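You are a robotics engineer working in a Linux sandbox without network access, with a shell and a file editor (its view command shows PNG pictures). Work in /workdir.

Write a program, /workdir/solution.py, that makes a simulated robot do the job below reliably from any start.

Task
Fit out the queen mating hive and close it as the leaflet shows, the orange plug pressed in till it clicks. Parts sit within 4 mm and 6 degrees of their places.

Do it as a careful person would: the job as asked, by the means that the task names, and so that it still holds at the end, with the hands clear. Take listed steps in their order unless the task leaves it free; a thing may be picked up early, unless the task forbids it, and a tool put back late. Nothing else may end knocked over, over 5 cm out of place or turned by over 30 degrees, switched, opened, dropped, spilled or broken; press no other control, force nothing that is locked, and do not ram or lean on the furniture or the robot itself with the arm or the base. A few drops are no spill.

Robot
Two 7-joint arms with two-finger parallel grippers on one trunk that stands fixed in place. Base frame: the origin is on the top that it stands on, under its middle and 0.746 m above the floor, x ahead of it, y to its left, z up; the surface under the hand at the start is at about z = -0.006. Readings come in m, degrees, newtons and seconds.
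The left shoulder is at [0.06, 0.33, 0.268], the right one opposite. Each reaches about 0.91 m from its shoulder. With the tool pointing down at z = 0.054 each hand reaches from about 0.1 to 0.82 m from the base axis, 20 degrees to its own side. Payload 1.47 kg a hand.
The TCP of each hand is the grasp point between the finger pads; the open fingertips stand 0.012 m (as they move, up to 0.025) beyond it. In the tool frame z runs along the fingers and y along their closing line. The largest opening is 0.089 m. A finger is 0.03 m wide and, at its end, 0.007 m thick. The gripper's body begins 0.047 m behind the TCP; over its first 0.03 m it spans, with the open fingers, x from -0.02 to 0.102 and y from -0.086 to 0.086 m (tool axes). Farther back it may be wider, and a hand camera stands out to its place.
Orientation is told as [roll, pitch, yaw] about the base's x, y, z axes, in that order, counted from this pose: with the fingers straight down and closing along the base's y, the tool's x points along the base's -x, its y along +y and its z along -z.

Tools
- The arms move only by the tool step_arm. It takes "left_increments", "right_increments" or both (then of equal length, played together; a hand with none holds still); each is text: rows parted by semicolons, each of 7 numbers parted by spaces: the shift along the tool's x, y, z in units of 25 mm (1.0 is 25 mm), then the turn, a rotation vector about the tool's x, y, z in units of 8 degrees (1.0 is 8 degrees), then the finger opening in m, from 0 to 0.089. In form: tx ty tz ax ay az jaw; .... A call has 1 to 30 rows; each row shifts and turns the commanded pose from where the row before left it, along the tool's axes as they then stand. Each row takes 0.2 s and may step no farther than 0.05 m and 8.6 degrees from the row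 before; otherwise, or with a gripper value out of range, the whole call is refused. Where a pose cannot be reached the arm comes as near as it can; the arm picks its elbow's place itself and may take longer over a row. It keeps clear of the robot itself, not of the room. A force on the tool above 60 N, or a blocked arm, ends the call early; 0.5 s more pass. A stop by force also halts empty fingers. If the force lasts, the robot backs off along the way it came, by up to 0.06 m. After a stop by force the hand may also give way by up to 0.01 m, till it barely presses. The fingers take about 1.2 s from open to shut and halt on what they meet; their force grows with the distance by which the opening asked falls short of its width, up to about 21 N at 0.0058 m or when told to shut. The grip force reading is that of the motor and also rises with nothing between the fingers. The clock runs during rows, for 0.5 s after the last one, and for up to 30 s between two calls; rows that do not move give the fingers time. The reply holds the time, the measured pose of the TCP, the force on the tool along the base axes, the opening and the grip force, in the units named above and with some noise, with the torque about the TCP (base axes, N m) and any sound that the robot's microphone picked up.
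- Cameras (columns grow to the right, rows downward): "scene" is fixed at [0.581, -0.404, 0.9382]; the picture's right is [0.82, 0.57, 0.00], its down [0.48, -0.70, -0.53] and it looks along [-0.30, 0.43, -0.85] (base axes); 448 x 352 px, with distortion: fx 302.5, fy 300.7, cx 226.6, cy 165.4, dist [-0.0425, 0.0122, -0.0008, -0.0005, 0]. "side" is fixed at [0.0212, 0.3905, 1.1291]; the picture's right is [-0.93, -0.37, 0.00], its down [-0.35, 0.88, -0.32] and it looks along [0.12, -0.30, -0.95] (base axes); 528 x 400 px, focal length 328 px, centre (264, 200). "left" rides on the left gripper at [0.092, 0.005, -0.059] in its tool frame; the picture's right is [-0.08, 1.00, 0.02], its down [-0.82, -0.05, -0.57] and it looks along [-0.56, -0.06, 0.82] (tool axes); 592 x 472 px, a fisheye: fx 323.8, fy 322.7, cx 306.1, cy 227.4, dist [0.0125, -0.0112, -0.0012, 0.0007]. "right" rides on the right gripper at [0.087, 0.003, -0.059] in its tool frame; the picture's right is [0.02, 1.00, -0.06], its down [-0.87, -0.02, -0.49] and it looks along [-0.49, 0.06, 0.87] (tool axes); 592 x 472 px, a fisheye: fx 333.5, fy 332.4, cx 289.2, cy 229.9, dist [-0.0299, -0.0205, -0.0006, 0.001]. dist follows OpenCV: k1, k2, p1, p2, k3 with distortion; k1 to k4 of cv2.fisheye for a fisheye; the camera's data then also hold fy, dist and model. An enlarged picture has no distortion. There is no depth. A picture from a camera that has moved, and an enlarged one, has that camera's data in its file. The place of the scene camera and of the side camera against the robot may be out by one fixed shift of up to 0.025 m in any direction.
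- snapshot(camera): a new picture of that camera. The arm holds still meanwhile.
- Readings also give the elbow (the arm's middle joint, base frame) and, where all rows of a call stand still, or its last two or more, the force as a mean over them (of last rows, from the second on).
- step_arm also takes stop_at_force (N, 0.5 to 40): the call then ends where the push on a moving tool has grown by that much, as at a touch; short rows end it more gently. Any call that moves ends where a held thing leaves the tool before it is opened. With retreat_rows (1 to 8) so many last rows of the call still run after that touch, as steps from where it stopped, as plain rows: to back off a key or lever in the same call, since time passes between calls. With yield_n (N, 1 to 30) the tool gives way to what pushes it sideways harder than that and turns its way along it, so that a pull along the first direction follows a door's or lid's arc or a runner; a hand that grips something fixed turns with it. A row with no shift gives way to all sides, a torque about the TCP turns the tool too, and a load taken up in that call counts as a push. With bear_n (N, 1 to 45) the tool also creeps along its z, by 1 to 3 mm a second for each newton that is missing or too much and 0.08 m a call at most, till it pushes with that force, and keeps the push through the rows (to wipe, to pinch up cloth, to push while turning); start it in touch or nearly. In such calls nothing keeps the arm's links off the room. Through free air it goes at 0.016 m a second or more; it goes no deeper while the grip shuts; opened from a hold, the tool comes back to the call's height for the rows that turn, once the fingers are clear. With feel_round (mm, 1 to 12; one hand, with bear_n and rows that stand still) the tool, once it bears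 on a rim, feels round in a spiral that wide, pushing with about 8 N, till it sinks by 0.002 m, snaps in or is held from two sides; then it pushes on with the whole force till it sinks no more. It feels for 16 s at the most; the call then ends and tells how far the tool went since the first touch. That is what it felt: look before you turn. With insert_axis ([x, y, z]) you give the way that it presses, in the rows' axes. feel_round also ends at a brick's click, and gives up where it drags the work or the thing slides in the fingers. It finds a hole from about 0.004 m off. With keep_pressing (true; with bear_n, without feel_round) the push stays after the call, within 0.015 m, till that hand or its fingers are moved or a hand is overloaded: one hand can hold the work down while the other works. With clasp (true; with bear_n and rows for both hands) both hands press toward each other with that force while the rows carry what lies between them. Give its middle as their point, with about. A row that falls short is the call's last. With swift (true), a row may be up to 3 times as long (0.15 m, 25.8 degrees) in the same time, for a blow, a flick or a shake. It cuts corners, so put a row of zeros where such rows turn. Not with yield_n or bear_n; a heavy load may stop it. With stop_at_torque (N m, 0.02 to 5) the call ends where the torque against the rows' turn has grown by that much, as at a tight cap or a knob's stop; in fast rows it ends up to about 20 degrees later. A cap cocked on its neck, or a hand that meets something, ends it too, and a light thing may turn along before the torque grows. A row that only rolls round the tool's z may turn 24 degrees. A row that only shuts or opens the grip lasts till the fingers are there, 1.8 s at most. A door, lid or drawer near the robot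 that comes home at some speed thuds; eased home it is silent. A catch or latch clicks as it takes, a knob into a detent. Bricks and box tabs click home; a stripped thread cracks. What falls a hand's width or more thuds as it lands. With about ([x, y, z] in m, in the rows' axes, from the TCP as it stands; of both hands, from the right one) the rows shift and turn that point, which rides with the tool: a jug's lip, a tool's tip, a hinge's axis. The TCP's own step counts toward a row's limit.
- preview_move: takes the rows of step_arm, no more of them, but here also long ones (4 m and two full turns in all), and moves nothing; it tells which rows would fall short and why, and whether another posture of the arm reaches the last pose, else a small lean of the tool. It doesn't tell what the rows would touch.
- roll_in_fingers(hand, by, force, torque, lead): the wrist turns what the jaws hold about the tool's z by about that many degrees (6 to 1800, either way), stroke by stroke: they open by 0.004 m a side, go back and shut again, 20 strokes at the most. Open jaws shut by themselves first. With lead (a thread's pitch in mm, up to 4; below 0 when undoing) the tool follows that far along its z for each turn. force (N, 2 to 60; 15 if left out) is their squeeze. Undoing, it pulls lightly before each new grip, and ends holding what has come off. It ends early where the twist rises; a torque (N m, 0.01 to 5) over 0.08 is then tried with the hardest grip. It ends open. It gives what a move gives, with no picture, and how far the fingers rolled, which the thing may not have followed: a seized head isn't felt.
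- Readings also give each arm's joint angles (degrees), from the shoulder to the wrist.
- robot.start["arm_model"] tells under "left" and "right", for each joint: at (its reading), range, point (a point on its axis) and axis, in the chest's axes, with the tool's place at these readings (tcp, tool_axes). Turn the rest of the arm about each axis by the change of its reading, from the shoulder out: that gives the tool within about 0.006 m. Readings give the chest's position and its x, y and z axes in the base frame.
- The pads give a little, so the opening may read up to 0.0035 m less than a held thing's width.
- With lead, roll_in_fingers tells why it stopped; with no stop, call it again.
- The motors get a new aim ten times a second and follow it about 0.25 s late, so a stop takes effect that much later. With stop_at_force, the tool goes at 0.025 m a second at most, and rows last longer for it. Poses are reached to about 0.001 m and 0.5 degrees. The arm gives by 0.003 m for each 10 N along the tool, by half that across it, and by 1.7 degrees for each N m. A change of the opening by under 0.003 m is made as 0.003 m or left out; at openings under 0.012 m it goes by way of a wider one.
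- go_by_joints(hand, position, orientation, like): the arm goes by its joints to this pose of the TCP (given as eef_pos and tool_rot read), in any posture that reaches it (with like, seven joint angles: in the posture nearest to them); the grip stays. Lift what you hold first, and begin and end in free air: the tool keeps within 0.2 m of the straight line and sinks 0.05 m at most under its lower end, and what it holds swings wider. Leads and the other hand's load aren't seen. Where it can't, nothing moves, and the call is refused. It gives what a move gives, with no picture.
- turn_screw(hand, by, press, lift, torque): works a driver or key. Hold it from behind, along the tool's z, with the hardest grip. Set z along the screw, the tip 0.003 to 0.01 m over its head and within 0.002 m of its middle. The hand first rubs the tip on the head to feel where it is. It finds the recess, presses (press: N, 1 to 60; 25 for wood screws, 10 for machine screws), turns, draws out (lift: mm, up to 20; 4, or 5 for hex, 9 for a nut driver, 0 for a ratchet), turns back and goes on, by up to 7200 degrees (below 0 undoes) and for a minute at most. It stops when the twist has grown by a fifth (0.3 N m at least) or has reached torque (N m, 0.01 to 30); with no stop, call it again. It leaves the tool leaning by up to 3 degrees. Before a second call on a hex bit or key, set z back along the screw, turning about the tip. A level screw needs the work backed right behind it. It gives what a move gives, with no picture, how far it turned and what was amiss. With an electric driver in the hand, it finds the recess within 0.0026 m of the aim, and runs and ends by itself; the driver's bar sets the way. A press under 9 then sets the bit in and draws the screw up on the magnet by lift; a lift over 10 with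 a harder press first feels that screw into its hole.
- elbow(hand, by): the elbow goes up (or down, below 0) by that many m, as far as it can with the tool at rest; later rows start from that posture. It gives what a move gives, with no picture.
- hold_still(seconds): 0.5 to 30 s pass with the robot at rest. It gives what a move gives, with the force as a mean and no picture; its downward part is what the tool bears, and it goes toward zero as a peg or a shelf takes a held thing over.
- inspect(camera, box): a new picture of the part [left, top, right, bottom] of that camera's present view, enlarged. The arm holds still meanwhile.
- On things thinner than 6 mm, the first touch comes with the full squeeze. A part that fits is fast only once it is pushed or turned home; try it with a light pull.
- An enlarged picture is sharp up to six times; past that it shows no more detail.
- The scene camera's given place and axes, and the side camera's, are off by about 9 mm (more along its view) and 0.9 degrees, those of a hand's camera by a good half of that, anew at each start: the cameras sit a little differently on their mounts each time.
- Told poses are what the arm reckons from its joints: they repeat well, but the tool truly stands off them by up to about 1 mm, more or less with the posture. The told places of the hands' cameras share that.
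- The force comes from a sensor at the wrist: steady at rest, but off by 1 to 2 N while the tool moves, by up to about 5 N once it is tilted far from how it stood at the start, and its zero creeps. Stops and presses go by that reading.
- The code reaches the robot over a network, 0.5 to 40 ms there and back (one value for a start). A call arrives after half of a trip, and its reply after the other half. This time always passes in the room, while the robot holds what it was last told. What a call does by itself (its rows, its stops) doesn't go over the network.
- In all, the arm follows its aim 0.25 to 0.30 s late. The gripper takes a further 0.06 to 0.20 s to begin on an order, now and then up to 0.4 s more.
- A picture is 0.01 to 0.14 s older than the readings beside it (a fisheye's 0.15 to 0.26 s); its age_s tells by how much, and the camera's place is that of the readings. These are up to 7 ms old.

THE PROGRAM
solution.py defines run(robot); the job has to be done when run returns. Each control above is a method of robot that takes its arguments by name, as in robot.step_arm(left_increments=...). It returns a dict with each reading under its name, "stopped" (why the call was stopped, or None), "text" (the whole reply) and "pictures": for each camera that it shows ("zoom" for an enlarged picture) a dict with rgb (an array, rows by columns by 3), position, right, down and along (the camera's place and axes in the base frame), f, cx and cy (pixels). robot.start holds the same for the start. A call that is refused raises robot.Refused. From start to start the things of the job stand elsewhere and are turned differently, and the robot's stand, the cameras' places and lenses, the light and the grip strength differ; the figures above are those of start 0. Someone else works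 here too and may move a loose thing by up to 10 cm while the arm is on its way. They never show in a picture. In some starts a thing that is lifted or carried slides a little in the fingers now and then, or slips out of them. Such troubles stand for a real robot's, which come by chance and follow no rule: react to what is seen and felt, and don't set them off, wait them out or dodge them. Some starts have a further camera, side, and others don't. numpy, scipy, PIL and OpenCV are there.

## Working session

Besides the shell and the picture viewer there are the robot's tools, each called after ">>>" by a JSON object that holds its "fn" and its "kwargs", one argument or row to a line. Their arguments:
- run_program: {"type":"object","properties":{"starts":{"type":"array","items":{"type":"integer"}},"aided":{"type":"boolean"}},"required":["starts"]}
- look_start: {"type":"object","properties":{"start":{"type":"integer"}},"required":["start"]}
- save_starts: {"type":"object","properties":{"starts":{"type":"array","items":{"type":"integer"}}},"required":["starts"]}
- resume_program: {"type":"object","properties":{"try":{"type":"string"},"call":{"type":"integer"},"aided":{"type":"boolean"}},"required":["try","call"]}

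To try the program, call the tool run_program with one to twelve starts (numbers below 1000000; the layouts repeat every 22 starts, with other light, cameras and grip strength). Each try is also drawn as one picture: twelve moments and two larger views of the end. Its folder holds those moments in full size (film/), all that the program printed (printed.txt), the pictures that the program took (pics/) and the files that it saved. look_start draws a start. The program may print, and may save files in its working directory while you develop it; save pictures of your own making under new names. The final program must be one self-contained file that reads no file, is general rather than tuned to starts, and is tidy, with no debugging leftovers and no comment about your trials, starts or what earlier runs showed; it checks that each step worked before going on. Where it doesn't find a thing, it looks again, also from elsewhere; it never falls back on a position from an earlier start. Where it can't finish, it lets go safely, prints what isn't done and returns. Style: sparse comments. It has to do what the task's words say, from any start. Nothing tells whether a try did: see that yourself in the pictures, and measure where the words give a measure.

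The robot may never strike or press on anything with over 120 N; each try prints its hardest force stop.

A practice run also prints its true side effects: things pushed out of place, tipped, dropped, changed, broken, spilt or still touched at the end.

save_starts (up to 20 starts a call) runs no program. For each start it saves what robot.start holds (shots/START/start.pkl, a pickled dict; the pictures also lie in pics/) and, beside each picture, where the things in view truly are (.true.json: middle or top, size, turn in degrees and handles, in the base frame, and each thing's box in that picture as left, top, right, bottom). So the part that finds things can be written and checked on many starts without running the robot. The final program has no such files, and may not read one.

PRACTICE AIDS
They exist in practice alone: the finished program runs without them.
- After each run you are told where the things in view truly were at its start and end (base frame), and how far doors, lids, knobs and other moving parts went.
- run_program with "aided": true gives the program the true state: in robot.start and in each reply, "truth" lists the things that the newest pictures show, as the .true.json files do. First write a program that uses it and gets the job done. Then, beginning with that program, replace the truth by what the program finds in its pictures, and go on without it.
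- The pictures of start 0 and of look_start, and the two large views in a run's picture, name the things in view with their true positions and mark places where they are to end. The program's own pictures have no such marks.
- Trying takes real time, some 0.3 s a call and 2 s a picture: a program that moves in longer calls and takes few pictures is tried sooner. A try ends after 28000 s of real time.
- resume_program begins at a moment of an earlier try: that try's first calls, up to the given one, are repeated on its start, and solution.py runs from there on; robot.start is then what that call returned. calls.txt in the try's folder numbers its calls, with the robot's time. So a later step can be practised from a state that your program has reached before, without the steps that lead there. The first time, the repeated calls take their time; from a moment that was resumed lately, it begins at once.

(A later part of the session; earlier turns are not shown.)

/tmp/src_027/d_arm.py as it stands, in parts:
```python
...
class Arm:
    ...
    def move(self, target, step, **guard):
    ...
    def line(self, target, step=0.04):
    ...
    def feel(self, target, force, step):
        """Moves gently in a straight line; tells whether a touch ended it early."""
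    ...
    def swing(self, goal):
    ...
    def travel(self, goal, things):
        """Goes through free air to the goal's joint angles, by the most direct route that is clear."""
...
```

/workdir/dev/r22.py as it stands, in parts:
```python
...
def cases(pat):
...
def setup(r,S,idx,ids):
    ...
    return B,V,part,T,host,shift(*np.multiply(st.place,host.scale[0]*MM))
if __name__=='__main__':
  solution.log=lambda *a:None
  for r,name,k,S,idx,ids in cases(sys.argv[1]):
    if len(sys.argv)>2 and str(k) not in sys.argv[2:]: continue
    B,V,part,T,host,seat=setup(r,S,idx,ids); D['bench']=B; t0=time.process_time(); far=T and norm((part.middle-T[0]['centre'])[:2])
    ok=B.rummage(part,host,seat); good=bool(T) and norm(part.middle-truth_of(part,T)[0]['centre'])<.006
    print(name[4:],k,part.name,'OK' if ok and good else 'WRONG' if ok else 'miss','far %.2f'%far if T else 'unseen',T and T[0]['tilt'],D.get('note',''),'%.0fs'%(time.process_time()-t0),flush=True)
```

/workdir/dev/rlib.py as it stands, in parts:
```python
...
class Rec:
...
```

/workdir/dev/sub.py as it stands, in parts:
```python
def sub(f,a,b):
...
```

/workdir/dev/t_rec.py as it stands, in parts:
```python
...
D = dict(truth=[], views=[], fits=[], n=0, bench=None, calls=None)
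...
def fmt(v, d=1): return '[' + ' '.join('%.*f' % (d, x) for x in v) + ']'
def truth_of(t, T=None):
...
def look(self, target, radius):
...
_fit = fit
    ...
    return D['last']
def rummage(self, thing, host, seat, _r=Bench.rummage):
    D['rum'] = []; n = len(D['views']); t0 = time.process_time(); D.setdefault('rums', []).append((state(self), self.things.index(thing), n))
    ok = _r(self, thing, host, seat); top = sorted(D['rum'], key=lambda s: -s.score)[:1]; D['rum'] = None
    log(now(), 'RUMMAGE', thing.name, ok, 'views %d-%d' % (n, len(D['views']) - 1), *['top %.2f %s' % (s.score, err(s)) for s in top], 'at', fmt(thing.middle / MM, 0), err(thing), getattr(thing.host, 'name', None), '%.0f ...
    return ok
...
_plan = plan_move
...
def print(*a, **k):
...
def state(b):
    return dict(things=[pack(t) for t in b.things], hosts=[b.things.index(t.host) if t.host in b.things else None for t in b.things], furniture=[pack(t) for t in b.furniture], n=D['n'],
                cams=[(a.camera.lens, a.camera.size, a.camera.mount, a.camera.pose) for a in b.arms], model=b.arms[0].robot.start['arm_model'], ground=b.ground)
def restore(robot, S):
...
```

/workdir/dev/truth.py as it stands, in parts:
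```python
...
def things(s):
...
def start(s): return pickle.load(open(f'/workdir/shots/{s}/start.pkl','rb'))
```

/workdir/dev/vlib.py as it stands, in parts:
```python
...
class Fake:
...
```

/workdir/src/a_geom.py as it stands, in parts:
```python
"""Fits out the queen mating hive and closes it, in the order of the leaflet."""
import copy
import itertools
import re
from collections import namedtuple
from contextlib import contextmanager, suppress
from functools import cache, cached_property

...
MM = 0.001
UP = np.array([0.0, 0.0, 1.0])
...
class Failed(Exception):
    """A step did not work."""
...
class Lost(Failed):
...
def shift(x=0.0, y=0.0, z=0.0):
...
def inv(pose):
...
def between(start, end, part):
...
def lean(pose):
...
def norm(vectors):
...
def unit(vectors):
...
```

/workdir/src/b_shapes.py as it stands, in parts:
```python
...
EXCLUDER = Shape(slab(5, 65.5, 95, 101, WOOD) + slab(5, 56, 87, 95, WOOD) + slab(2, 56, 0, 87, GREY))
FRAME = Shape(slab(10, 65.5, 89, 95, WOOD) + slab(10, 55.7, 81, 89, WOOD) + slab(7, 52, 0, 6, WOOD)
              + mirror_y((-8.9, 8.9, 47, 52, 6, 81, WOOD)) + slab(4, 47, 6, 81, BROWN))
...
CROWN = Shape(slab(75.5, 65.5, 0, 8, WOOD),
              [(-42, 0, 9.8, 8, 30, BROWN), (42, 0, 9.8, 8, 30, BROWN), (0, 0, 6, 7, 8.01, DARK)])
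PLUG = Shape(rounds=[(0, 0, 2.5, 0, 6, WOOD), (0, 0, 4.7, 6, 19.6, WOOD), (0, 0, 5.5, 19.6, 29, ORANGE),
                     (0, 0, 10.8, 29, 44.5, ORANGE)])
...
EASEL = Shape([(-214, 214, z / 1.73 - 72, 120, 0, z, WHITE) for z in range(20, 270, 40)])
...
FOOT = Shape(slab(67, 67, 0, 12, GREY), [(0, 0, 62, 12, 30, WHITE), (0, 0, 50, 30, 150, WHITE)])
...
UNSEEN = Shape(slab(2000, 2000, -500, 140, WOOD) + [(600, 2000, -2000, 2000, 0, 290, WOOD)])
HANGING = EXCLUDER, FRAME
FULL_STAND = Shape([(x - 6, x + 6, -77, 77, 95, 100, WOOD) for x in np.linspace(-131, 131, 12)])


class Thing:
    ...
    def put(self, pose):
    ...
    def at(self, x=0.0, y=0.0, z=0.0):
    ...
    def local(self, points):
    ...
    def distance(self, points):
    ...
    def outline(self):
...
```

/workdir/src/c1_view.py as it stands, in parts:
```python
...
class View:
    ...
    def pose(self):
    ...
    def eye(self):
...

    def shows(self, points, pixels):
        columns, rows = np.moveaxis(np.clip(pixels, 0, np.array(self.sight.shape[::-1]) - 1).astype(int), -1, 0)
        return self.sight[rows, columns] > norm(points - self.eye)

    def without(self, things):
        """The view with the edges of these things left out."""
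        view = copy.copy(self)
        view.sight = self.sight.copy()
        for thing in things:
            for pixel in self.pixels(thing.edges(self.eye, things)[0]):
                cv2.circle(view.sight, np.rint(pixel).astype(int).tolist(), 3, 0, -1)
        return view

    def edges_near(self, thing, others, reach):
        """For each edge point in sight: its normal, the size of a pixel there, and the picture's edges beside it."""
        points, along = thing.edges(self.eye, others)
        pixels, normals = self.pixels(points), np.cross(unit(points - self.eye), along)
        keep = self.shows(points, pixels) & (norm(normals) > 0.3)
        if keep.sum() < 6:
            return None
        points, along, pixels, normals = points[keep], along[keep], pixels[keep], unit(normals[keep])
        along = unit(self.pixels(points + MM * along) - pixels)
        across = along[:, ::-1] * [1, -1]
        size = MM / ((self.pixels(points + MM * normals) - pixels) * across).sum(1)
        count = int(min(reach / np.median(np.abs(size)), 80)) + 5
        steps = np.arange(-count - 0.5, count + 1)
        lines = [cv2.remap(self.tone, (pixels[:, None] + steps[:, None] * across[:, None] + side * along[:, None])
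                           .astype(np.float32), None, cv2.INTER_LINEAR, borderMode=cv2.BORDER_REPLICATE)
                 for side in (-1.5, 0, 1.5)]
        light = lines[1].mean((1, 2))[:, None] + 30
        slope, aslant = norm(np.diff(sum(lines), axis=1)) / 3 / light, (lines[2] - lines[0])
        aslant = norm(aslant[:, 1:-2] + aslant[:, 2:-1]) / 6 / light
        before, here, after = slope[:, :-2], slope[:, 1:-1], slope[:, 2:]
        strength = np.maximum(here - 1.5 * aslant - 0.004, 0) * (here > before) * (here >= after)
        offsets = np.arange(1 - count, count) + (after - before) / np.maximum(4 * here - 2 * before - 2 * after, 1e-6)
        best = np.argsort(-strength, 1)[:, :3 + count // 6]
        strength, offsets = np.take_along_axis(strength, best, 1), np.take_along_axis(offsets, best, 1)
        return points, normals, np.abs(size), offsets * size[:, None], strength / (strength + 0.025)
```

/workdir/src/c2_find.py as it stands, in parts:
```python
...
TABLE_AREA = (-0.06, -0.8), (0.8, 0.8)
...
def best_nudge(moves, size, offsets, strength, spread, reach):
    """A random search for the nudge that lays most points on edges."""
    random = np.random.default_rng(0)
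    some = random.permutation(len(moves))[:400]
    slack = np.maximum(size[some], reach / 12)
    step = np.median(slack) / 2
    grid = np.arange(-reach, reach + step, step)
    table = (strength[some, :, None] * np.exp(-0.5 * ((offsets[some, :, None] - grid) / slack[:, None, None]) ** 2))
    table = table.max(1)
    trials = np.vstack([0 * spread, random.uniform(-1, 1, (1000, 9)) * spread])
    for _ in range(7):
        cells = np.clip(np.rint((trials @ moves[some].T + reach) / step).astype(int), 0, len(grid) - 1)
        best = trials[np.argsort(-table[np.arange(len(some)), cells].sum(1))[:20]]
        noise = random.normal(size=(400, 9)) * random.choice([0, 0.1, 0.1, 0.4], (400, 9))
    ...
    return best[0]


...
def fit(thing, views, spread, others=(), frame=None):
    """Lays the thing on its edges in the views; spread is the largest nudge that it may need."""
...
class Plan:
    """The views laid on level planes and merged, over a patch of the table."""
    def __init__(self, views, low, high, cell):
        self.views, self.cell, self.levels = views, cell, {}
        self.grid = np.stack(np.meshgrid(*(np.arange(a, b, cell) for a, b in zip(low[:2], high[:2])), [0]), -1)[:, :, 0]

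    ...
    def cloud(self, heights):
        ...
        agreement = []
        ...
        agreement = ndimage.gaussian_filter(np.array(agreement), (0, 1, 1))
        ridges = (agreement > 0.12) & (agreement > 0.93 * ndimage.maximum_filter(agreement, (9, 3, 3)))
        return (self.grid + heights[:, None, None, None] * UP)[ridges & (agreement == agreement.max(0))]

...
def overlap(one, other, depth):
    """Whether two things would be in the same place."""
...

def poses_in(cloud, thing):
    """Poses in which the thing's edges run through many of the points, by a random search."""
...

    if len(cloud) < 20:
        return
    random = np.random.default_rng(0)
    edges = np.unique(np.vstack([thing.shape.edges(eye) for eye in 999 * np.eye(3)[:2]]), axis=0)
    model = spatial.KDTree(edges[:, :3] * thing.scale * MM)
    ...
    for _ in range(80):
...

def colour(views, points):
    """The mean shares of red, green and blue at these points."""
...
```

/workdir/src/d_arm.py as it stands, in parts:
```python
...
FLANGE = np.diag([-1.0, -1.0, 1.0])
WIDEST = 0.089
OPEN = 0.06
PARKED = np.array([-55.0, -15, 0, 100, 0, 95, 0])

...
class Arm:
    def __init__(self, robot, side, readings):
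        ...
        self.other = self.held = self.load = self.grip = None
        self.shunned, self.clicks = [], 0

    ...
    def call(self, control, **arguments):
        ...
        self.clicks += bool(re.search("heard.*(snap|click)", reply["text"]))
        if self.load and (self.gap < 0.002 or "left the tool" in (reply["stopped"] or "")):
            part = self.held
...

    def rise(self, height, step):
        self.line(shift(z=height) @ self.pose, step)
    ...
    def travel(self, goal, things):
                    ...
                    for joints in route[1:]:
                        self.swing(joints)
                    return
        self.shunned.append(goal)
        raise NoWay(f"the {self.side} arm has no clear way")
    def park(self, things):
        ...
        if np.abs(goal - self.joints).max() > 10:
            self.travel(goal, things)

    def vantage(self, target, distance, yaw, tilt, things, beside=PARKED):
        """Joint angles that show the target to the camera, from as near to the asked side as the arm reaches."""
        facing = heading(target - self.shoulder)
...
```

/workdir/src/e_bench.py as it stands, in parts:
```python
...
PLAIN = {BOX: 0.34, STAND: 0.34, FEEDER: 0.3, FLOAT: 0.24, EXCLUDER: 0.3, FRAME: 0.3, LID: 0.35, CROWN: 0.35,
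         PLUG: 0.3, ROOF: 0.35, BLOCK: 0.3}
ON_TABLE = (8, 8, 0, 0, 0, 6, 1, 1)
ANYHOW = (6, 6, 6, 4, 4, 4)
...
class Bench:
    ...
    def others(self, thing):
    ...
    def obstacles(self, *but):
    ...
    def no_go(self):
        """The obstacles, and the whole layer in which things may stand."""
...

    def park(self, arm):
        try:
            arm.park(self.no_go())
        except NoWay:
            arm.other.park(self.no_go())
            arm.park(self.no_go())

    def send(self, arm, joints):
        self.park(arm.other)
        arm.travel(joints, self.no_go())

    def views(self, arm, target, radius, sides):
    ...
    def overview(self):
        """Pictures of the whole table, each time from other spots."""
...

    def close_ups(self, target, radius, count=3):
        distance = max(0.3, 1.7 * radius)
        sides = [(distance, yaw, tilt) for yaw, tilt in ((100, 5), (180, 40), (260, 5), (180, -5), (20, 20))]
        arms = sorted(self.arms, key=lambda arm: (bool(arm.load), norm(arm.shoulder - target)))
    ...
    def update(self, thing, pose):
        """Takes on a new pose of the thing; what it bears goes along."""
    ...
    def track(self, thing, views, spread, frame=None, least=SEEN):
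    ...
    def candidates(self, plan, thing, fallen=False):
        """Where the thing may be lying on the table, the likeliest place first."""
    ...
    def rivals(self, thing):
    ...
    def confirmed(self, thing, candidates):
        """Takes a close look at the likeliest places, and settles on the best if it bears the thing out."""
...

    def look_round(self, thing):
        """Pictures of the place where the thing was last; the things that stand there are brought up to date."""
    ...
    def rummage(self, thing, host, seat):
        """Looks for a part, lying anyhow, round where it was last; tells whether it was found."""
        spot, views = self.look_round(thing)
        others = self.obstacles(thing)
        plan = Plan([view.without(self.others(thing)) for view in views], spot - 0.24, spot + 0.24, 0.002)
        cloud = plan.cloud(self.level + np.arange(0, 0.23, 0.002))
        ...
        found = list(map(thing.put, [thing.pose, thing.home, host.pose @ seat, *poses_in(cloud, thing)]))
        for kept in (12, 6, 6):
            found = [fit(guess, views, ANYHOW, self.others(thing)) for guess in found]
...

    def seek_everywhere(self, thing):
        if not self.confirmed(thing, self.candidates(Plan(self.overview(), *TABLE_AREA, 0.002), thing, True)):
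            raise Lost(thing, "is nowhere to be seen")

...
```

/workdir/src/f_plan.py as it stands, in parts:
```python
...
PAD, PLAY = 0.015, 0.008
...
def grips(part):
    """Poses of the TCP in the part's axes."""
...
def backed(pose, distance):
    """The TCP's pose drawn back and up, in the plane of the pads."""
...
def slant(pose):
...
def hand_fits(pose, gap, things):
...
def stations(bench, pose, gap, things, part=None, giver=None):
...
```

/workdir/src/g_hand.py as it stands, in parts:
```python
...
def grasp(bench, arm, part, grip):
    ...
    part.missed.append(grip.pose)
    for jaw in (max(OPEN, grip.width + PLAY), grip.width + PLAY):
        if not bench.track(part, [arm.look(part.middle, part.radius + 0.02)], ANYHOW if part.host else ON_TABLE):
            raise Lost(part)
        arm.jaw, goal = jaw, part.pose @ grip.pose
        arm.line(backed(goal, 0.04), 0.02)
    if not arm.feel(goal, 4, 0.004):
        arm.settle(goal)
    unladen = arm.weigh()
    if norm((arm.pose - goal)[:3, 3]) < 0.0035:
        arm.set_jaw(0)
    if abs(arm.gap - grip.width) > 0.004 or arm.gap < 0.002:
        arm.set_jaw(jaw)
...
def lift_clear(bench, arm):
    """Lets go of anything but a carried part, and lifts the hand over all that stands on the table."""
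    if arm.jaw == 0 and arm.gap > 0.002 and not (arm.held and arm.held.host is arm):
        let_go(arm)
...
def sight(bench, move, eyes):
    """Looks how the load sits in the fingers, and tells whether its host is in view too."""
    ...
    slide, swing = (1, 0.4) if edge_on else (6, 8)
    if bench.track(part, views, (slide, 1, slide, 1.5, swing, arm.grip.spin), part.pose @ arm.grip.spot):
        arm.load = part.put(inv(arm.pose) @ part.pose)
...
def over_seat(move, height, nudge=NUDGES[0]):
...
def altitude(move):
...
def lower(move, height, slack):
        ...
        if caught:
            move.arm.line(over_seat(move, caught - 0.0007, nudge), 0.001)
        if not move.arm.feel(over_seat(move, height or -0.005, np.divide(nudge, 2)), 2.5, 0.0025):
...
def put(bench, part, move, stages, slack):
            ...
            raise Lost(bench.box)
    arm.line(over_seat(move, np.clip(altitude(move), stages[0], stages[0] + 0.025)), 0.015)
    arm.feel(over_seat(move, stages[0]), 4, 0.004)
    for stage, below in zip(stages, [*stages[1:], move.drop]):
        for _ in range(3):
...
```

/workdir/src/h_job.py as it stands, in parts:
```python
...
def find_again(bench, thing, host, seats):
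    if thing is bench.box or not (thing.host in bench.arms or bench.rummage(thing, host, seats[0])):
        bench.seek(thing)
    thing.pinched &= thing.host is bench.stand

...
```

```bash
cd /workdir && python3 - <<'E'
import sys; sys.path.insert(0,'dev')
from sub import *
between('src/c1_view.py','    def without(self','    def edges_near(self','''    def grain(self, known):
        """The picture's edges but for those of the known things, as complex numbers of twice their direction."""
        dy, dx = np.gradient(self.tone, axis=(0, 1)) / (self.tone.mean(2, keepdims=True) + 30)
        double, free = ((dy - 1j * dx) ** 2).sum(2), (self.sight > 1).astype(np.uint8)
        for thing in known:
            for pixel in self.pixels(thing.edges(self.eye, known)[0]):
                cv2.circle(free, np.rint(pixel).astype(int).tolist(), 3, 0, -1)
        return free * double / (np.abs(double) + 0.04 ** 2)

    def match(self, grain, points, along):
        """How well edges through these points agree with the grain."""
        pixels = self.pixels(points)
        step = (self.pixels(points + MM * along) - pixels) @ [1, 1j]
        return (self.sample(grain, pixels).conj() * step ** 2).real / (np.abs(step) ** 2 + 0.1)

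''')
sub('src/c1_view.py','''    def shows(self, points, pixels):
        columns, rows = np.moveaxis(np.clip(pixels, 0, np.array(self.sight.shape[::-1]) - 1).astype(int), -1, 0)
        return self.sight[rows, columns] > norm(points - self.eye)
''','''    @staticmethod
    def sample(image, pixels):
        rows, columns = (np.clip(pixels[..., 1 - axis], 0, image.shape[axis] - 1).astype(int) for axis in (0, 1))
        return image[rows, columns]

    def shows(self, points, pixels):
        return self.sample(self.sight, pixels) > norm(points - self.eye)
''')
sub('src/a_geom.py','import copy\n','')
sub('src/c2_find.py','agreement > 0.12','agreement > 0.2')
between('src/c2_find.py','def poses_in(','def colour(','''def tumbled(thing, cloud, views, known):
    """Guesses how the thing lies, the best first: one of its edges is laid along the cloud, then it is jiggled."""
    def axes_round(lines):
        lines = lines * random.choice([-1, 1], (len(lines), 1))
        side = unit(np.cross(lines, random.normal(size=lines.shape)))
        return np.stack([lines, side, np.cross(lines, side)], 1)

    def scores(turns, middles, some):
        return np.concatenate([
            sum(view.match(grain, points[some] @ turns[i:i + 500] + middles[i:i + 500], along[some] @ turns[i:i + 500])
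                for view, grain in zip(views, blurred)).mean(1) for i in range(0, len(turns), 500)])

    random, grains = np.random.default_rng(0), [view.grain(known) for view in views]
    edges = np.unique(np.vstack([thing.shape.edges(eye) for eye in 999 * np.eye(3)[:2]]), axis=0)
    points, along = (edges[:, :3] - thing.local(thing.middle)) * thing.scale * MM, edges[:, 3:]
    around = cloud[spatial.KDTree(cloud).query(cloud, 7)[1]]
    lines = np.linalg.svd(around - around.mean(1, keepdims=True))[2][:, 0]
    i, j = random.integers([[len(cloud)], [len(edges)]], size=(2, 200000))
    turns = axes_round(along[j]).transpose(0, 2, 1) @ axes_round(lines[i])
    middles, tries = cloud[i, None] - points[j, None] @ turns, 1
    for blur, kept in zip(np.linspace(4, 1, 12), np.geomspace(1000, 60, 12).astype(int)):
        blurred = [ndimage.gaussian_filter(grain, blur) for grain in grains]
        jiggle = random.normal(size=(len(turns), tries, 6)) * np.linspace(0, blur, tries)[:, None]
        turns = np.repeat(turns, tries, 0) @ Rotation.from_rotvec(0.025 * jiggle[..., :3].reshape(-1, 3)).as_matrix()
        middles = np.repeat(middles, tries, 0) + MM * jiggle[..., 3:].reshape(-1, 1, 3)
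        score = scores(turns, middles, random.permutation(len(edges))[:30 + 8 * tries]).reshape(-1, tries)
        best = (np.arange(len(score)) * tries + score.argmax(1))[np.argsort(-score.max(1))[:kept]]
        turns, middles, tries = turns[best], middles[best], 12
    return [thing.put(shift(*middle[0]) @ linalg.block_diag(axes.T, 1) @ inv(thing.at(z=thing.shape.height / 2)) @ thing.pose)
            for axes, middle in zip(turns, middles)]


''')
between('src/e_bench.py','''        plan = Plan([view.without''','''        for kept in''','''        cloud = Plan(views, spot - 0.24, spot + 0.24, 0.002).cloud(self.level + np.arange(0, 0.23, 0.002))
        for other in others:
            cloud = cloud[other.distance(cloud) > (0.028 if other.shape in (EASEL, FOOT) else 0.004)]
        found = [thing, thing.put(thing.home), thing.put(host.pose @ seat), *tumbled(thing, cloud, views, self.others(thing))]
''')
E
./build.sh t_common t_rec; cd dev; python3 - <<'E'
import re
s=open('r22.py').read()
s=s[:s.index("if __name__")]+'''if __name__=='__main__':
  solution.log=lambda *a:None
  for a in sys.argv[1:]:
   run,kk=a.split(':')
   for r,name,k,S,idx,ids in cases('0*_start'+run):
    if kk and str(k) not in kk.split(','): continue
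    B,V,part,T,host,seat=setup(r,S,idx,ids); D['bench']=B; t0=time.process_time(); far=T and norm((part.middle-T[0]['centre'])[:2]); F=[]
    solution.fit=lambda *a,**k:(F.append(solution._fit(*a,**k)),D.update(last=F[-1]),F[-1])[2]
    ok=B.rummage(part,host,seat); e=lambda t: norm(t.middle-truth_of(t,T)[0]['centre']) if T else 1; good=e(part)<.006; F=[f for f in F if f.shape is part.shape]
    print(run,k,part.name,'OK' if ok and good else 'WRONG' if ok else 'miss','far %.2f'%far if T else 'unseen',T and T[0]['tilt'],'%.0f'%lean(part.pose),'near %d/%d'%(sum(e(f)<.006 for f in F),len(F)),*['%.2f/%.0f/%.0f'%(f.score,e(f)/MM,lean(f.pose)) for f in F[-6:-2]],'%.0fs'%(time.process_time()-t0),flush=True)
'''
open('r22.py','w').write(s)
E
(python3 r22.py 114:6,7,8,9,10,11 119:2 & python3 r22.py 125:8,9,14,15,16; wait)
```

```text
125 8 excluder miss far 0.00 43 0 near 0/71 0.11/126/2 0.11/126/2 0.24/226/1 0.19/240/158 23s
114 6 frame OK far 0.11 81 81 near 32/81 0.45/1/81 0.45/1/81 0.45/1/81 0.45/1/81 25s
125 9 excluder miss far 0.14 43 0 near 0/80 0.15/323/162 0.25/164/3 0.25/164/3 0.24/223/1 24s
114 7 frame OK far 0.11 81 81 near 28/81 0.43/0/81 0.43/0/81 0.43/0/81 0.43/0/81 24s
125 14 frame miss far 0.12 89 0 near 0/69 0.13/209/6 0.13/209/6 0.05/242/4 0.13/212/9 23s
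114 8 frame OK far 0.11 81 81 near 37/81 0.46/1/81 0.46/1/81 0.46/1/81 0.46/1/81 24s
125 15 frame miss far 0.13 89 88 near 0/69 0.26/140/84 0.26/140/84 0.05/240/1 0.27/134/80 23s
114 9 frame OK far 0.11 81 81 near 38/81 0.43/0/81 0.43/0/81 0.43/0/81 0.43/0/81 23s
125 16 frame OK far 0.21 89 89 near 23/83 0.40/1/89 0.39/1/89 0.40/1/89 0.40/1/89 26s
114 10 frame OK far 0.11 81 81 near 35/81 0.44/1/81 0.44/1/81 0.44/1/81 0.44/1/81 25s
114 11 frame OK far 0.11 81 81 near 41/81 0.44/0/81 0.44/0/81 0.44/0/81 0.44/0/81 22s
119 2 frame miss far 0.01 0 0 near 0/82 0.29/315/8 0.17/177/56 0.17/191/139 0.16/183/63 24s
```

```bash
cd /workdir && python3 - <<'E'
import sys; sys.path.insert(0,'dev')
from sub import *
sub('src/c1_view.py','''            for pixel in self.pixels(thing.edges(self.eye, known)[0]):
                cv2.circle(free, np.rint(pixel).astype(int).tolist(), 3, 0, -1)
''','''            if thing.shape in (EASEL, FOOT):
                cv2.fillConvexPoly(free, cv2.convexHull(self.pixels(thing.edges(self.eye)[0])).astype(np.int32), 0)
            for pixel in self.pixels(thing.edges(self.eye, known)[0]):
                cv2.circle(free, np.rint(pixel).astype(int).tolist(), 25 if thing.shape in (EASEL, FOOT) else 3, 0, -1)
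''')
sub('src/c2_find.py','''[np.argsort(-score.max(1))[:kept]]
''','''[np.argsort(-score.max(1))]
        kinds = np.rint(np.hstack([middles[best, 0] / 0.02, turns[best, 2], np.abs(turns[best, 0])]))
        best = best[np.sort(np.unique(kinds, axis=0, return_index=True)[1])[:kept]]
''')
sub('src/e_bench.py','tumbled(thing, cloud, views, self.others(thing))','tumbled(thing, cloud, views, self.rivals(thing))')
E
./build.sh t_common t_rec; cd dev; (python3 r22.py 114:6,7 119:2 125:16 & python3 r22.py 125:8,9,14,15; wait)
```

```text
114 6 frame OK far 0.11 81 81 near 3/75 0.45/1/81 0.15/44/102 0.15/6/17 0.12/21/20 23s
125 8 excluder OK far 0.00 43 43 near 5/81 0.45/0/43 0.24/226/1 0.23/175/38 0.19/169/149 23s
125 9 excluder miss far 0.14 43 0 near 0/79 0.25/164/3 0.25/164/3 0.24/223/1 0.18/308/160 23s
114 7 frame OK far 0.11 81 81 near 10/81 0.43/0/81 0.43/0/81 0.17/5/9 0.16/13/32 24s
125 14 frame miss far 0.12 89 0 near 0/69 0.13/209/6 0.13/209/6 0.05/242/4 0.13/212/9 24s
119 2 frame OK far 0.01 0 0 near 3/83 0.52/1/0 0.29/315/8 0.21/225/85 0.17/188/47 26s
125 15 frame miss far 0.13 89 88 near 0/72 0.12/312/24 0.05/240/1 0.27/134/80 0.27/134/80 24s
125 16 frame WRONG far 0.21 89 1 near 1/83 0.35/208/1 0.35/208/1 0.27/9/93 0.20/9/94 24s
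```

```bash
cd /workdir && python3 - <<'E'
import sys; sys.path.insert(0,'dev')
from sub import *
between('src/c1_view.py','    def grain(self','    def match(self','''    def without(self, known):
        """The view with the known things' edges left out, and all that is round the leaflet and the arms' feet."""
        view = copy.copy(self)
        view.sight = self.sight.copy()
        for thing in known:
            for pixel in np.rint(self.pixels(thing.edges(self.eye, known)[0])).astype(int).tolist():
                cv2.circle(view.sight, pixel, 25 if thing.shape in (EASEL, FOOT) else 3, 0, -1)
        return view

    def grain(self, blur):
        """The picture's edges, as complex numbers of twice their direction."""
        dy, dx = np.gradient(self.tone, axis=(0, 1)) / (self.tone.mean(2, keepdims=True) + 30)
        double = ((dy - 1j * dx) ** 2).sum(2) * (self.sight > 1)
        return ndimage.gaussian_filter(double / (np.abs(double) + 0.04 ** 2), blur)

''')
sub('src/a_geom.py','import itertools\n','import copy\nimport itertools\n')
sub('src/c2_find.py','def tumbled(thing, cloud, views, known):','def tumbled(thing, cloud, views):')
sub('src/c2_find.py','    random, grains = np.random.default_rng(0), [view.grain(known) for view in views]\n','    random = np.random.default_rng(0)\n')
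sub('src/c2_find.py','blurred = [ndimage.gaussian_filter(grain, blur) for grain in grains]','grains = [view.grain(blur) for view in views]')
sub('src/c2_find.py','zip(views, blurred)','zip(views, grains)')
sub('src/e_bench.py','tumbled(thing, cloud, views, self.rivals(thing))','tumbled(thing, cloud, views)')
sub('src/e_bench.py','        others = self.obstacles(thing)\n','        others, views = self.obstacles(thing), [view.without(self.rivals(thing)) for view in views]\n')
E
./build.sh t_common t_rec; cd dev; (python3 r22.py 114:0,1,2,3,4,5,6,12,13,14,15,16 119: 120: & python3 r22.py 125:0,1,2,3,8,9,10,14,15,16,17 117:0,1,2,8,9,10 112:0; wait) | sort -n -s -k1,1 | cut -c1-110
```

```text
Still running in the background as job /tmp/bash_jobs.1000/c40866c1dcf0 (pid 9511).
```

```bash
cat /tmp/bash_jobs.1000/c40866c1dcf0/stdout | sed 's/ near / /; s/0\./\./g'; tail -3 /tmp/bash_jobs.1000/c40866c1dcf0/stderr; cd /workdir; grep -o "gap [0-9]\.[0-9]" runs/028_start119/moves.txt | sort | uniq -c | sort -rn | head -8 | tr '\n' ' '
```

```text
112 0 feeder OK far .10 90 90 11/81 .65/1/90 .58/6/90 .58/6/90 .32/25/62 24s
114 0 feeder OK far .00 0 1 14/81 .65/1/1 .65/1/1 .65/1/1 .64/4/179 26s
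114 1 float OK far .10 99 97 23/81 .28/2/96 .28/2/97 .28/2/97 .25/2/101 25s
114 2 float OK far .00 99 98 23/81 .32/1/98 .32/1/98 .32/1/98 .27/2/98 26s
114 3 frame OK far .04 89 89 3/84 .53/1/89 .38/265/1 .31/8/94 .16/173/52 27s
114 4 frame OK far .05 81 1 9/81 .49/2/1 .41/1/81 .41/1/81 .19/24/73 26s
114 5 frame OK far .11 81 81 5/76 .44/1/81 .20/6/73 .17/3/24 .12/43/155 24s
114 6 frame OK far .11 81 81 6/80 .45/1/81 .17/5/32 .17/7/172 .14/15/28 24s
114 12 lid OK far .00 6 6 6/81 .55/1/6 .55/1/6 .16/271/160 .15/166/109 24s
114 13 crown board OK far .01 0 0 10/81 .55/2/0 .55/2/0 .28/3/160 .52/2/1 24s
114 14 crown board OK far .12 0 1 7/76 .45/2/1 .30/2/161 .27/9/151 .20/24/21 26s
114 15 plug miss far .11 75 90 0/81 .21/17/139 .19/18/168 .17/34/143 .10/49/158 24s
114 16 roof OK far .06 0 0 6/75 .52/3/0 .52/3/0 .13/61/175 .04/296/7 29s
117 0 float OK far .08 99 99 14/82 .40/2/99 .37/2/98 .22/1/105 .16/16/96 23s
117 1 float OK far .00 99 100 29/81 .46/2/100 .46/2/100 .46/2/100 .44/2/100 23s
117 2 excluder WRONG far .16 89 75 3/72 .05/283/1 .05/284/2 .37/6/75 .17/72/140 24s
117 8 frame OK far .12 91 92 5/81 .54/2/92 .32/9/91 .22/4/75 .20/252/3 26s
117 9 plug miss far .11 92 0 0/81 .12/246/132 .11/228/41 .11/275/117 .10/230/135 23s
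117 10 roof OK far .01 0 0 8/81 .68/2/0 .68/2/0 .13/30/179 .11/57/176 29s
119 0 float OK far .00 0 0 9/81 .49/1/0 .49/1/0 .49/1/0 .13/165/117 23s
119 1 float miss far .00 0 1 0/81 .16/94/93 .18/90/93 .17/152/115 .17/100/102 23s
119 2 frame OK far .01 0 0 6/83 .50/1/0 .50/1/0 .22/229/59 .21/309/12 26s
119 3 frame OK far .01 0 0 6/83 .50/1/0 .50/1/0 .26/307/11 .18/221/61 26s
119 4 frame OK far .00 0 0 9/83 .49/1/0 .49/1/0 .13/7/45 .23/309/10 26s
119 5 lid OK far .06 0 0 6/81 .60/1/0 .26/7/153 .24/20/20 .23/6/136 22s
119 6 lid OK far .01 4 4 15/79 .62/1/4 .62/1/4 .45/1/6 .26/4/147 21s
119 7 plug OK far .20 91 115 25/81 .40/4/115 .38/4/105 .38/4/117 .38/3/101 21s
119 8 plug OK far .00 91 92 17/81 .55/0/92 .55/0/92 .26/2/51 .26/2/122 20s
119 9 plug OK far .00 91 92 19/81 .57/0/92 .57/0/92 .53/1/85 .25/4/57 20s
119 10 plug OK far .00 91 91 20/81 .55/1/91 .55/1/91 .27/2/46 .27/1/45 21s
119 11 roof OK far .00 0 0 4/78 .69/2/0 .69/2/0 .28/13/9 .14/51/179 29s
120 0 feeder OK far .29 90 89 6/81 .46/2/89 .46/2/89 .29/8/90 .29/8/90 22s
125 0 feeder OK far .01 0 0 13/81 .67/2/0 .67/2/0 .59/5/180 .60/4/3 26s
125 1 float OK far .00 0 1 3/81 .44/1/1 .19/105/102 .14/99/105 .14/158/110 25s
125 2 float OK far .07 99 100 18/81 .36/1/100 .36/1/100 .35/1/100 .28/1/100 26s
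125 3 float OK far .00 99 100 26/81 .39/2/99 .39/2/99 .39/2/100 .30/2/100 24s
125 8 excluder OK far .00 43 42 11/81 .44/0/43 .45/0/43 .45/1/42 .25/12/45 25s
125 9 excluder miss far .14 43 0 0/81 .16/315/161 .20/276/100 .18/274/105 .16/306/163 24s
125 10 excluder miss far .15 43 0 0/80 .20/276/100 .20/59/27 .19/303/119 .19/287/166 24s
125 14 frame miss far .12 89 0 0/71 .09/214/8 .01/246/1 .12/298/160 .09/210/3 25s
125 15 frame miss far .13 89 88 0/69 .27/140/83 .27/140/83 .01/241/3 .28/134/80 24s
125 16 frame OK far .21 89 89 5/83 .39/1/89 .38/1/89 .23/3/19 .18/10/169 26s
125 17 frame OK far .21 89 89 5/83 .38/1/89 .19/8/24 .19/9/21 .14/11/88 26s
     34 gap 9.6      18 gap 0.0      14 gap 7.5 
```

```bash
cd /workdir && python3 - <<'E'
import sys; sys.path.insert(0,'dev')
from sub import *
between('src/e_bench.py','    def look_round(self','    def seek_everywhere(self','''    def look_round(self, part, spot):
        """Pictures of a spot where the part may be; the things that stand there are brought up to date."""
        views = self.close_ups(spot * [1, 1, 0] + (self.level + 0.07) * UP, 0.21, 5, next(self.asides))
        for other in self.others(part):
            if other.host in (None, self.stand) and other.distance(spot * [1, 1, 0]) < 0.12:
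                if not self.track(other, views, ON_TABLE, least=PLAIN[other.shape]) and other is part.host:
                    self.seek(other)
        return [view.without(self.rivals(part)) for view in views]

    def rummage(self, part, spot, host, seat):
        """Looks for a part, lying anyhow, round a spot; tells whether it was found."""
        plan, obstacles = Plan(self.look_round(part, spot), spot - 0.26, spot + 0.26, 0.002), self.obstacles(part)
        cloud = plan.cloud(self.level + np.arange(0, 0.23, 0.002))
        for other in obstacles:
            cloud = cloud[other.distance(cloud) > (0.028 if other.shape in VAGUE else 0.004)]
        found = [*map(part.put, (part.pose, part.home, host.pose @ seat)), *self.candidates(plan, part, True)[:4],
                 *tumbled(part, cloud, plan.views)]
        for kept in (12, 6, 1):
            found = [fit(guess, plan.views, ANYHOW, self.others(part)) for guess in found]
            found = sorted((seen for seen in found if not any(overlap(seen, other, 0.005) for other in obstacles)),
                           key=lambda seen: -seen.score)[:kept]
        if not found or found[0].score < PLAIN[part.shape]:
            return False
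        part.pose, part.host = found[0].pose, None
        for bearer in self.box, self.stand:
            if (np.abs(bearer.local(part.middle)[:2]) < (115, 55)).all():
                part.host = bearer
        return True

    def recover(self, part, host, seat):
        """Finds a part again: round where it was last, or else anywhere."""
        if not self.rummage(part, part.middle, host, seat):
            places = self.candidates(Plan(self.overview(), *TABLE_AREA, 0.002), part, True)[:2] + [self.box, self.stand]
            if not any(self.rummage(part, place.middle, host, seat) for place in places):
                raise Lost(part, "is nowhere to be seen")

    def seek(self, thing):
        """Finds the box or the stand again: near where it was, or else anywhere."""
        plan = Plan(self.close_ups(thing.middle, 0.25), thing.middle - 0.3, thing.middle + 0.3, 0.002)
        if not self.confirmed(thing, self.candidates(plan, thing)[:1]):
            self.seek_everywhere(thing)

''')
sub('src/e_bench.py','''*TABLE_AREA, 0.002), thing, True)):
''','''*TABLE_AREA, 0.002), thing)):
''')
sub('src/e_bench.py','''    def close_ups(self, target, radius, count=3):
        distance = max(0.3, 1.7 * radius)
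        sides = [(distance, yaw, tilt) for''','''    def close_ups(self, target, radius, count=3, aside=0):
        distance = max(0.3, 1.7 * radius)
        sides = [(distance, yaw + aside, tilt) for''')
between('src/e_bench.py','    def park(self, arm):','    def send(self','''    def park(self, arm):
        """Where the arm has no clear route, the other one goes first, and then it goes back the way it came."""
        ways_out = [partial(arm.other.park, self.no_go())] + [partial(arm.swing, joints) for joints in arm.trail[::-1]]
        for way_out in ways_out:
            with suppress(NoWay):
                return arm.park(self.no_go())
            with suppress(NoWay):
                way_out()
        arm.park(self.no_go())

''')
sub('src/a_geom.py','import cache, cached_property','import cache, cached_property, partial')
sub('src/b_shapes.py','HANGING = EXCLUDER, FRAME\n','')
sub('src/b_shapes.py','np.linspace(-131, 131, 12)])\n','np.linspace(-131, 131, 12)])\nHANGING, VAGUE = (EXCLUDER, FRAME), (EASEL, FOOT)\n')
sub('src/c1_view.py','in (EASEL, FOOT) else','in VAGUE else')
sub('src/c2_find.py','''        self.views, self.cell, self.levels = views, cell, {}
''','''        if len(views) < 2:
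            raise Failed("the cameras do not get a view of the place")
        self.views, self.cell, self.levels = views, cell, {}
''')
sub('src/c2_find.py','''    random = np.random.default_rng(0)
    edges = np.unique''','''    if len(cloud) < 20:
        return []
    random = np.random.default_rng(0)
    edges = np.unique''')
sub('src/d_arm.py','self.shunned, self.clicks = [], 0','self.shunned, self.trail, self.clicks = [], [], 0')
sub('src/d_arm.py','''                        self.swing(joints)
                    return
''','''                        self.trail.append(self.joints)
                        self.swing(joints)
                    return
''')
sub('src/d_arm.py','''            self.travel(goal, things)

''','''            self.travel(goal, things)
        self.trail = []

''')
sub('src/d_arm.py','self.gap < 0.002 or','self.gap < SHUT or')
sub('src/d_arm.py','''WIDEST = 0.089
OPEN = 0.06
''','''WIDEST, OPEN, SHUT = 0.089, 0.06, 0.001
''')
sub('src/d_arm.py','''    def rise(self''','''    def approach(self, target):
        if self.feel(target, 7, 0.01):
            raise Failed(f"the {self.side} hand met something on its way")

    def rise(self''')
sub('src/g_hand.py','''    for jaw in (max(OPEN, grip.width + PLAY), grip.width + PLAY):
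        if not bench.track(part, [arm.look(part.middle, part.radius + 0.02)], ANYHOW if part.host else ON_TABLE):
            raise Lost(part)
        arm.jaw, goal = jaw, part.pose @ grip.pose
        arm.line(backed(goal, 0.04), 0.02)
''','''    for jaw in (max(OPEN, grip.width + PLAY), grip.width + PLAY):
        view = arm.look(part.middle, part.radius + 0.02)
        if not bench.track(part, [view], ANYHOW if part.host else ON_TABLE) and view.covers(part):
            raise Lost(part)
        arm.jaw, goal = jaw, part.pose @ grip.pose
        if arm.feel(backed(goal, 0.04), 7, 0.01):
            raise Lost(part, "has something in its way")
''')
sub('src/d_arm.py','''    def approach(self, target):
        if self.feel(target, 7, 0.01):
            raise Failed(f"the {self.side} hand met something on its way")

''','')
sub('src/c1_view.py','''    def without(self''','''    def covers(self, thing):
        return self.shows(thing.outline(), self.pixels(thing.outline())).mean() > 0.6

    def without(self''')
sub('src/g_hand.py','arm.gap < 0.002:','arm.gap < SHUT:')
sub('src/g_hand.py','arm.gap > 0.002 and','arm.gap > SHUT and')
sub('src/g_hand.py','''arm.grip.spin), part.pose @ arm.grip.spot):''','''arm.grip.spin), part.pose @ arm.grip.spot, 0.15):''')
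sub('src/g_hand.py','''    arm.line(over_seat(move, np.clip(altitude(move), stages[0], stages[0] + 0.025)), 0.015)
    arm.feel(over_seat(move, stages[0]), 4, 0.004)
''','''    for height in (np.clip(altitude(move), stages[0], stages[0] + 0.025), stages[0]):
        arm.feel(over_seat(move, height), 4, 0.01)
''')
sub('src/g_hand.py','''            move.arm.line(over_seat(move, caught - 0.0007, nudge), 0.001)''','''            move.arm.feel(over_seat(move, caught - 0.0007, nudge), 8, 0.001)''')
sub('src/h_job.py','''    if thing is bench.box or not (thing.host in bench.arms or bench.rummage(thing, host, seats[0])):
        bench.seek(thing)
''','''    if thing is bench.box:
        bench.seek(thing)
    elif thing.host not in bench.arms:
        bench.recover(thing, host, seats[0])
''')
sub('dev/t_rec.py','def rummage(self, thing, host, seat, _r','def rummage(self, thing, spot, host, seat, _r')
sub('dev/t_rec.py','ok = _r(self, thing, host, seat)','ok = _r(self, thing, spot, host, seat)')
sub('dev/t_rec.py',"top = sorted(D['rum'], key=lambda s: -s.score)[:1]","top = sorted(D['rum'][-6:], key=lambda s: -s.score)[:1]")
sub('dev/t_rec.py',"self.things.index(thing), n))","self.things.index(thing), spot))")
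sub('dev/t_rec.py',"return dict(things=","return dict(homes=[t.home for t in b.things], things=")
sub('dev/r22.py','B.rummage(part,host,seat)','B.rummage(part,part.middle if np.isscalar(r.R["rums"][k][2]) else r.R["rums"][k][2],host,seat)')
E
./build.sh t_common t_rec; cd dev; cat > r25.py <<'E'
from rlib import *
import collections
solution.log=lambda *a:None
def plan_case(a):
    run,k=a.split(':'); r=Rec(sorted(glob.glob('/workdir/runs/0*_start'+run))[-1].split('/')[-1] if '_' not in run else run); S,idx,seats=r.R['plans'][int(k)]
    B=restore(Fake(dict(r.R['views'][0]['rd'])),S); D['bench']=B; part=B.things[idx]; host=B.box if part.shape is not PLUG else [t for t in B.things if t.shape is CROWN][0]
    return B,part,host,seats
if __name__=='__main__':
  for a in sys.argv[1:]:
    B,part,host,seats=plan_case(a); things=B.obstacles(part); G=[g for g in grips(part) if slant(part.pose@g.pose)<70]; why=collections.Counter(); t0=time.process_time()
    for g in G:
        p=part.pose@g.pose; bad=[t.name for t in [part]+things if not hand_fits(p,g.width+PLAY,[t])]
        why[bad[0] if bad else 'w%d/%d/%d'%(round(g.width/MM),slant(p),slant(g.pose)) if stations(B,p,g.width+PLAY,things,part) else 'arm']+=1
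    try: m=solution._plan(B,part,host,seats); d='%s%s w%d c%.1f'%(m.arm.side[0],'*%d'%lean(m.seat) if m.host is B.table else 'H' if m.start.giver else '',(m.start.giver or m).grip.width/MM,m.cost)
    except Lost: d='NONE'
    print(a,part.name,fmt(part.middle/MM,0),'axis',fmt(part.pose[:3,2]),d,'%.0fs'%(time.process_time()-t0),dict(why.most_common(9)))
E
python3 r25.py 112:1 117:14 125:4 125:28 &  python3 r22.py 117:2,9 114:15 119:7; wait
```

```text
112:1 feeder [185 -289 24] axis [-1.0 -0.3 -0.0] NONE 2s {'feeder': 6, 'table': 2, "arm's foot": 2}
117:14 excluder [552 -107 -5] axis [-1.0 0.2 0.1] NONE 0s {'box': 4}
125:4 float [337 -285 11] axis [0.3 -0.9 -0.2] NONE 10s {'stand': 27, 'box': 11, 'float': 6, 'w12/39/135': 2, 'w12/52/119': 2, 'frame': 1, 'table': 1}
125:28 plug [245 252 8] axis [-0.8 -0.6 -0.1] NONE 1s {'box': 8, 'table': 4}
117 2 excluder OK far 0.16 89 91 near 9/95 0.52/3/91 0.48/2/89 0.27/24/56 0.17/40/87 29s
117 9 plug OK far 0.11 92 75 near 4/113 0.35/3/75 0.13/8/91 0.09/290/75 0.14/272/125 28s
114 15 plug OK far 0.11 75 78 near 8/113 0.78/1/78 0.57/1/85 0.26/27/93 0.25/20/154 28s
119 7 plug OK far 0.20 91 89 near 28/113 0.47/1/89 0.44/2/97 0.40/5/77 0.37/4/106 27s
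```

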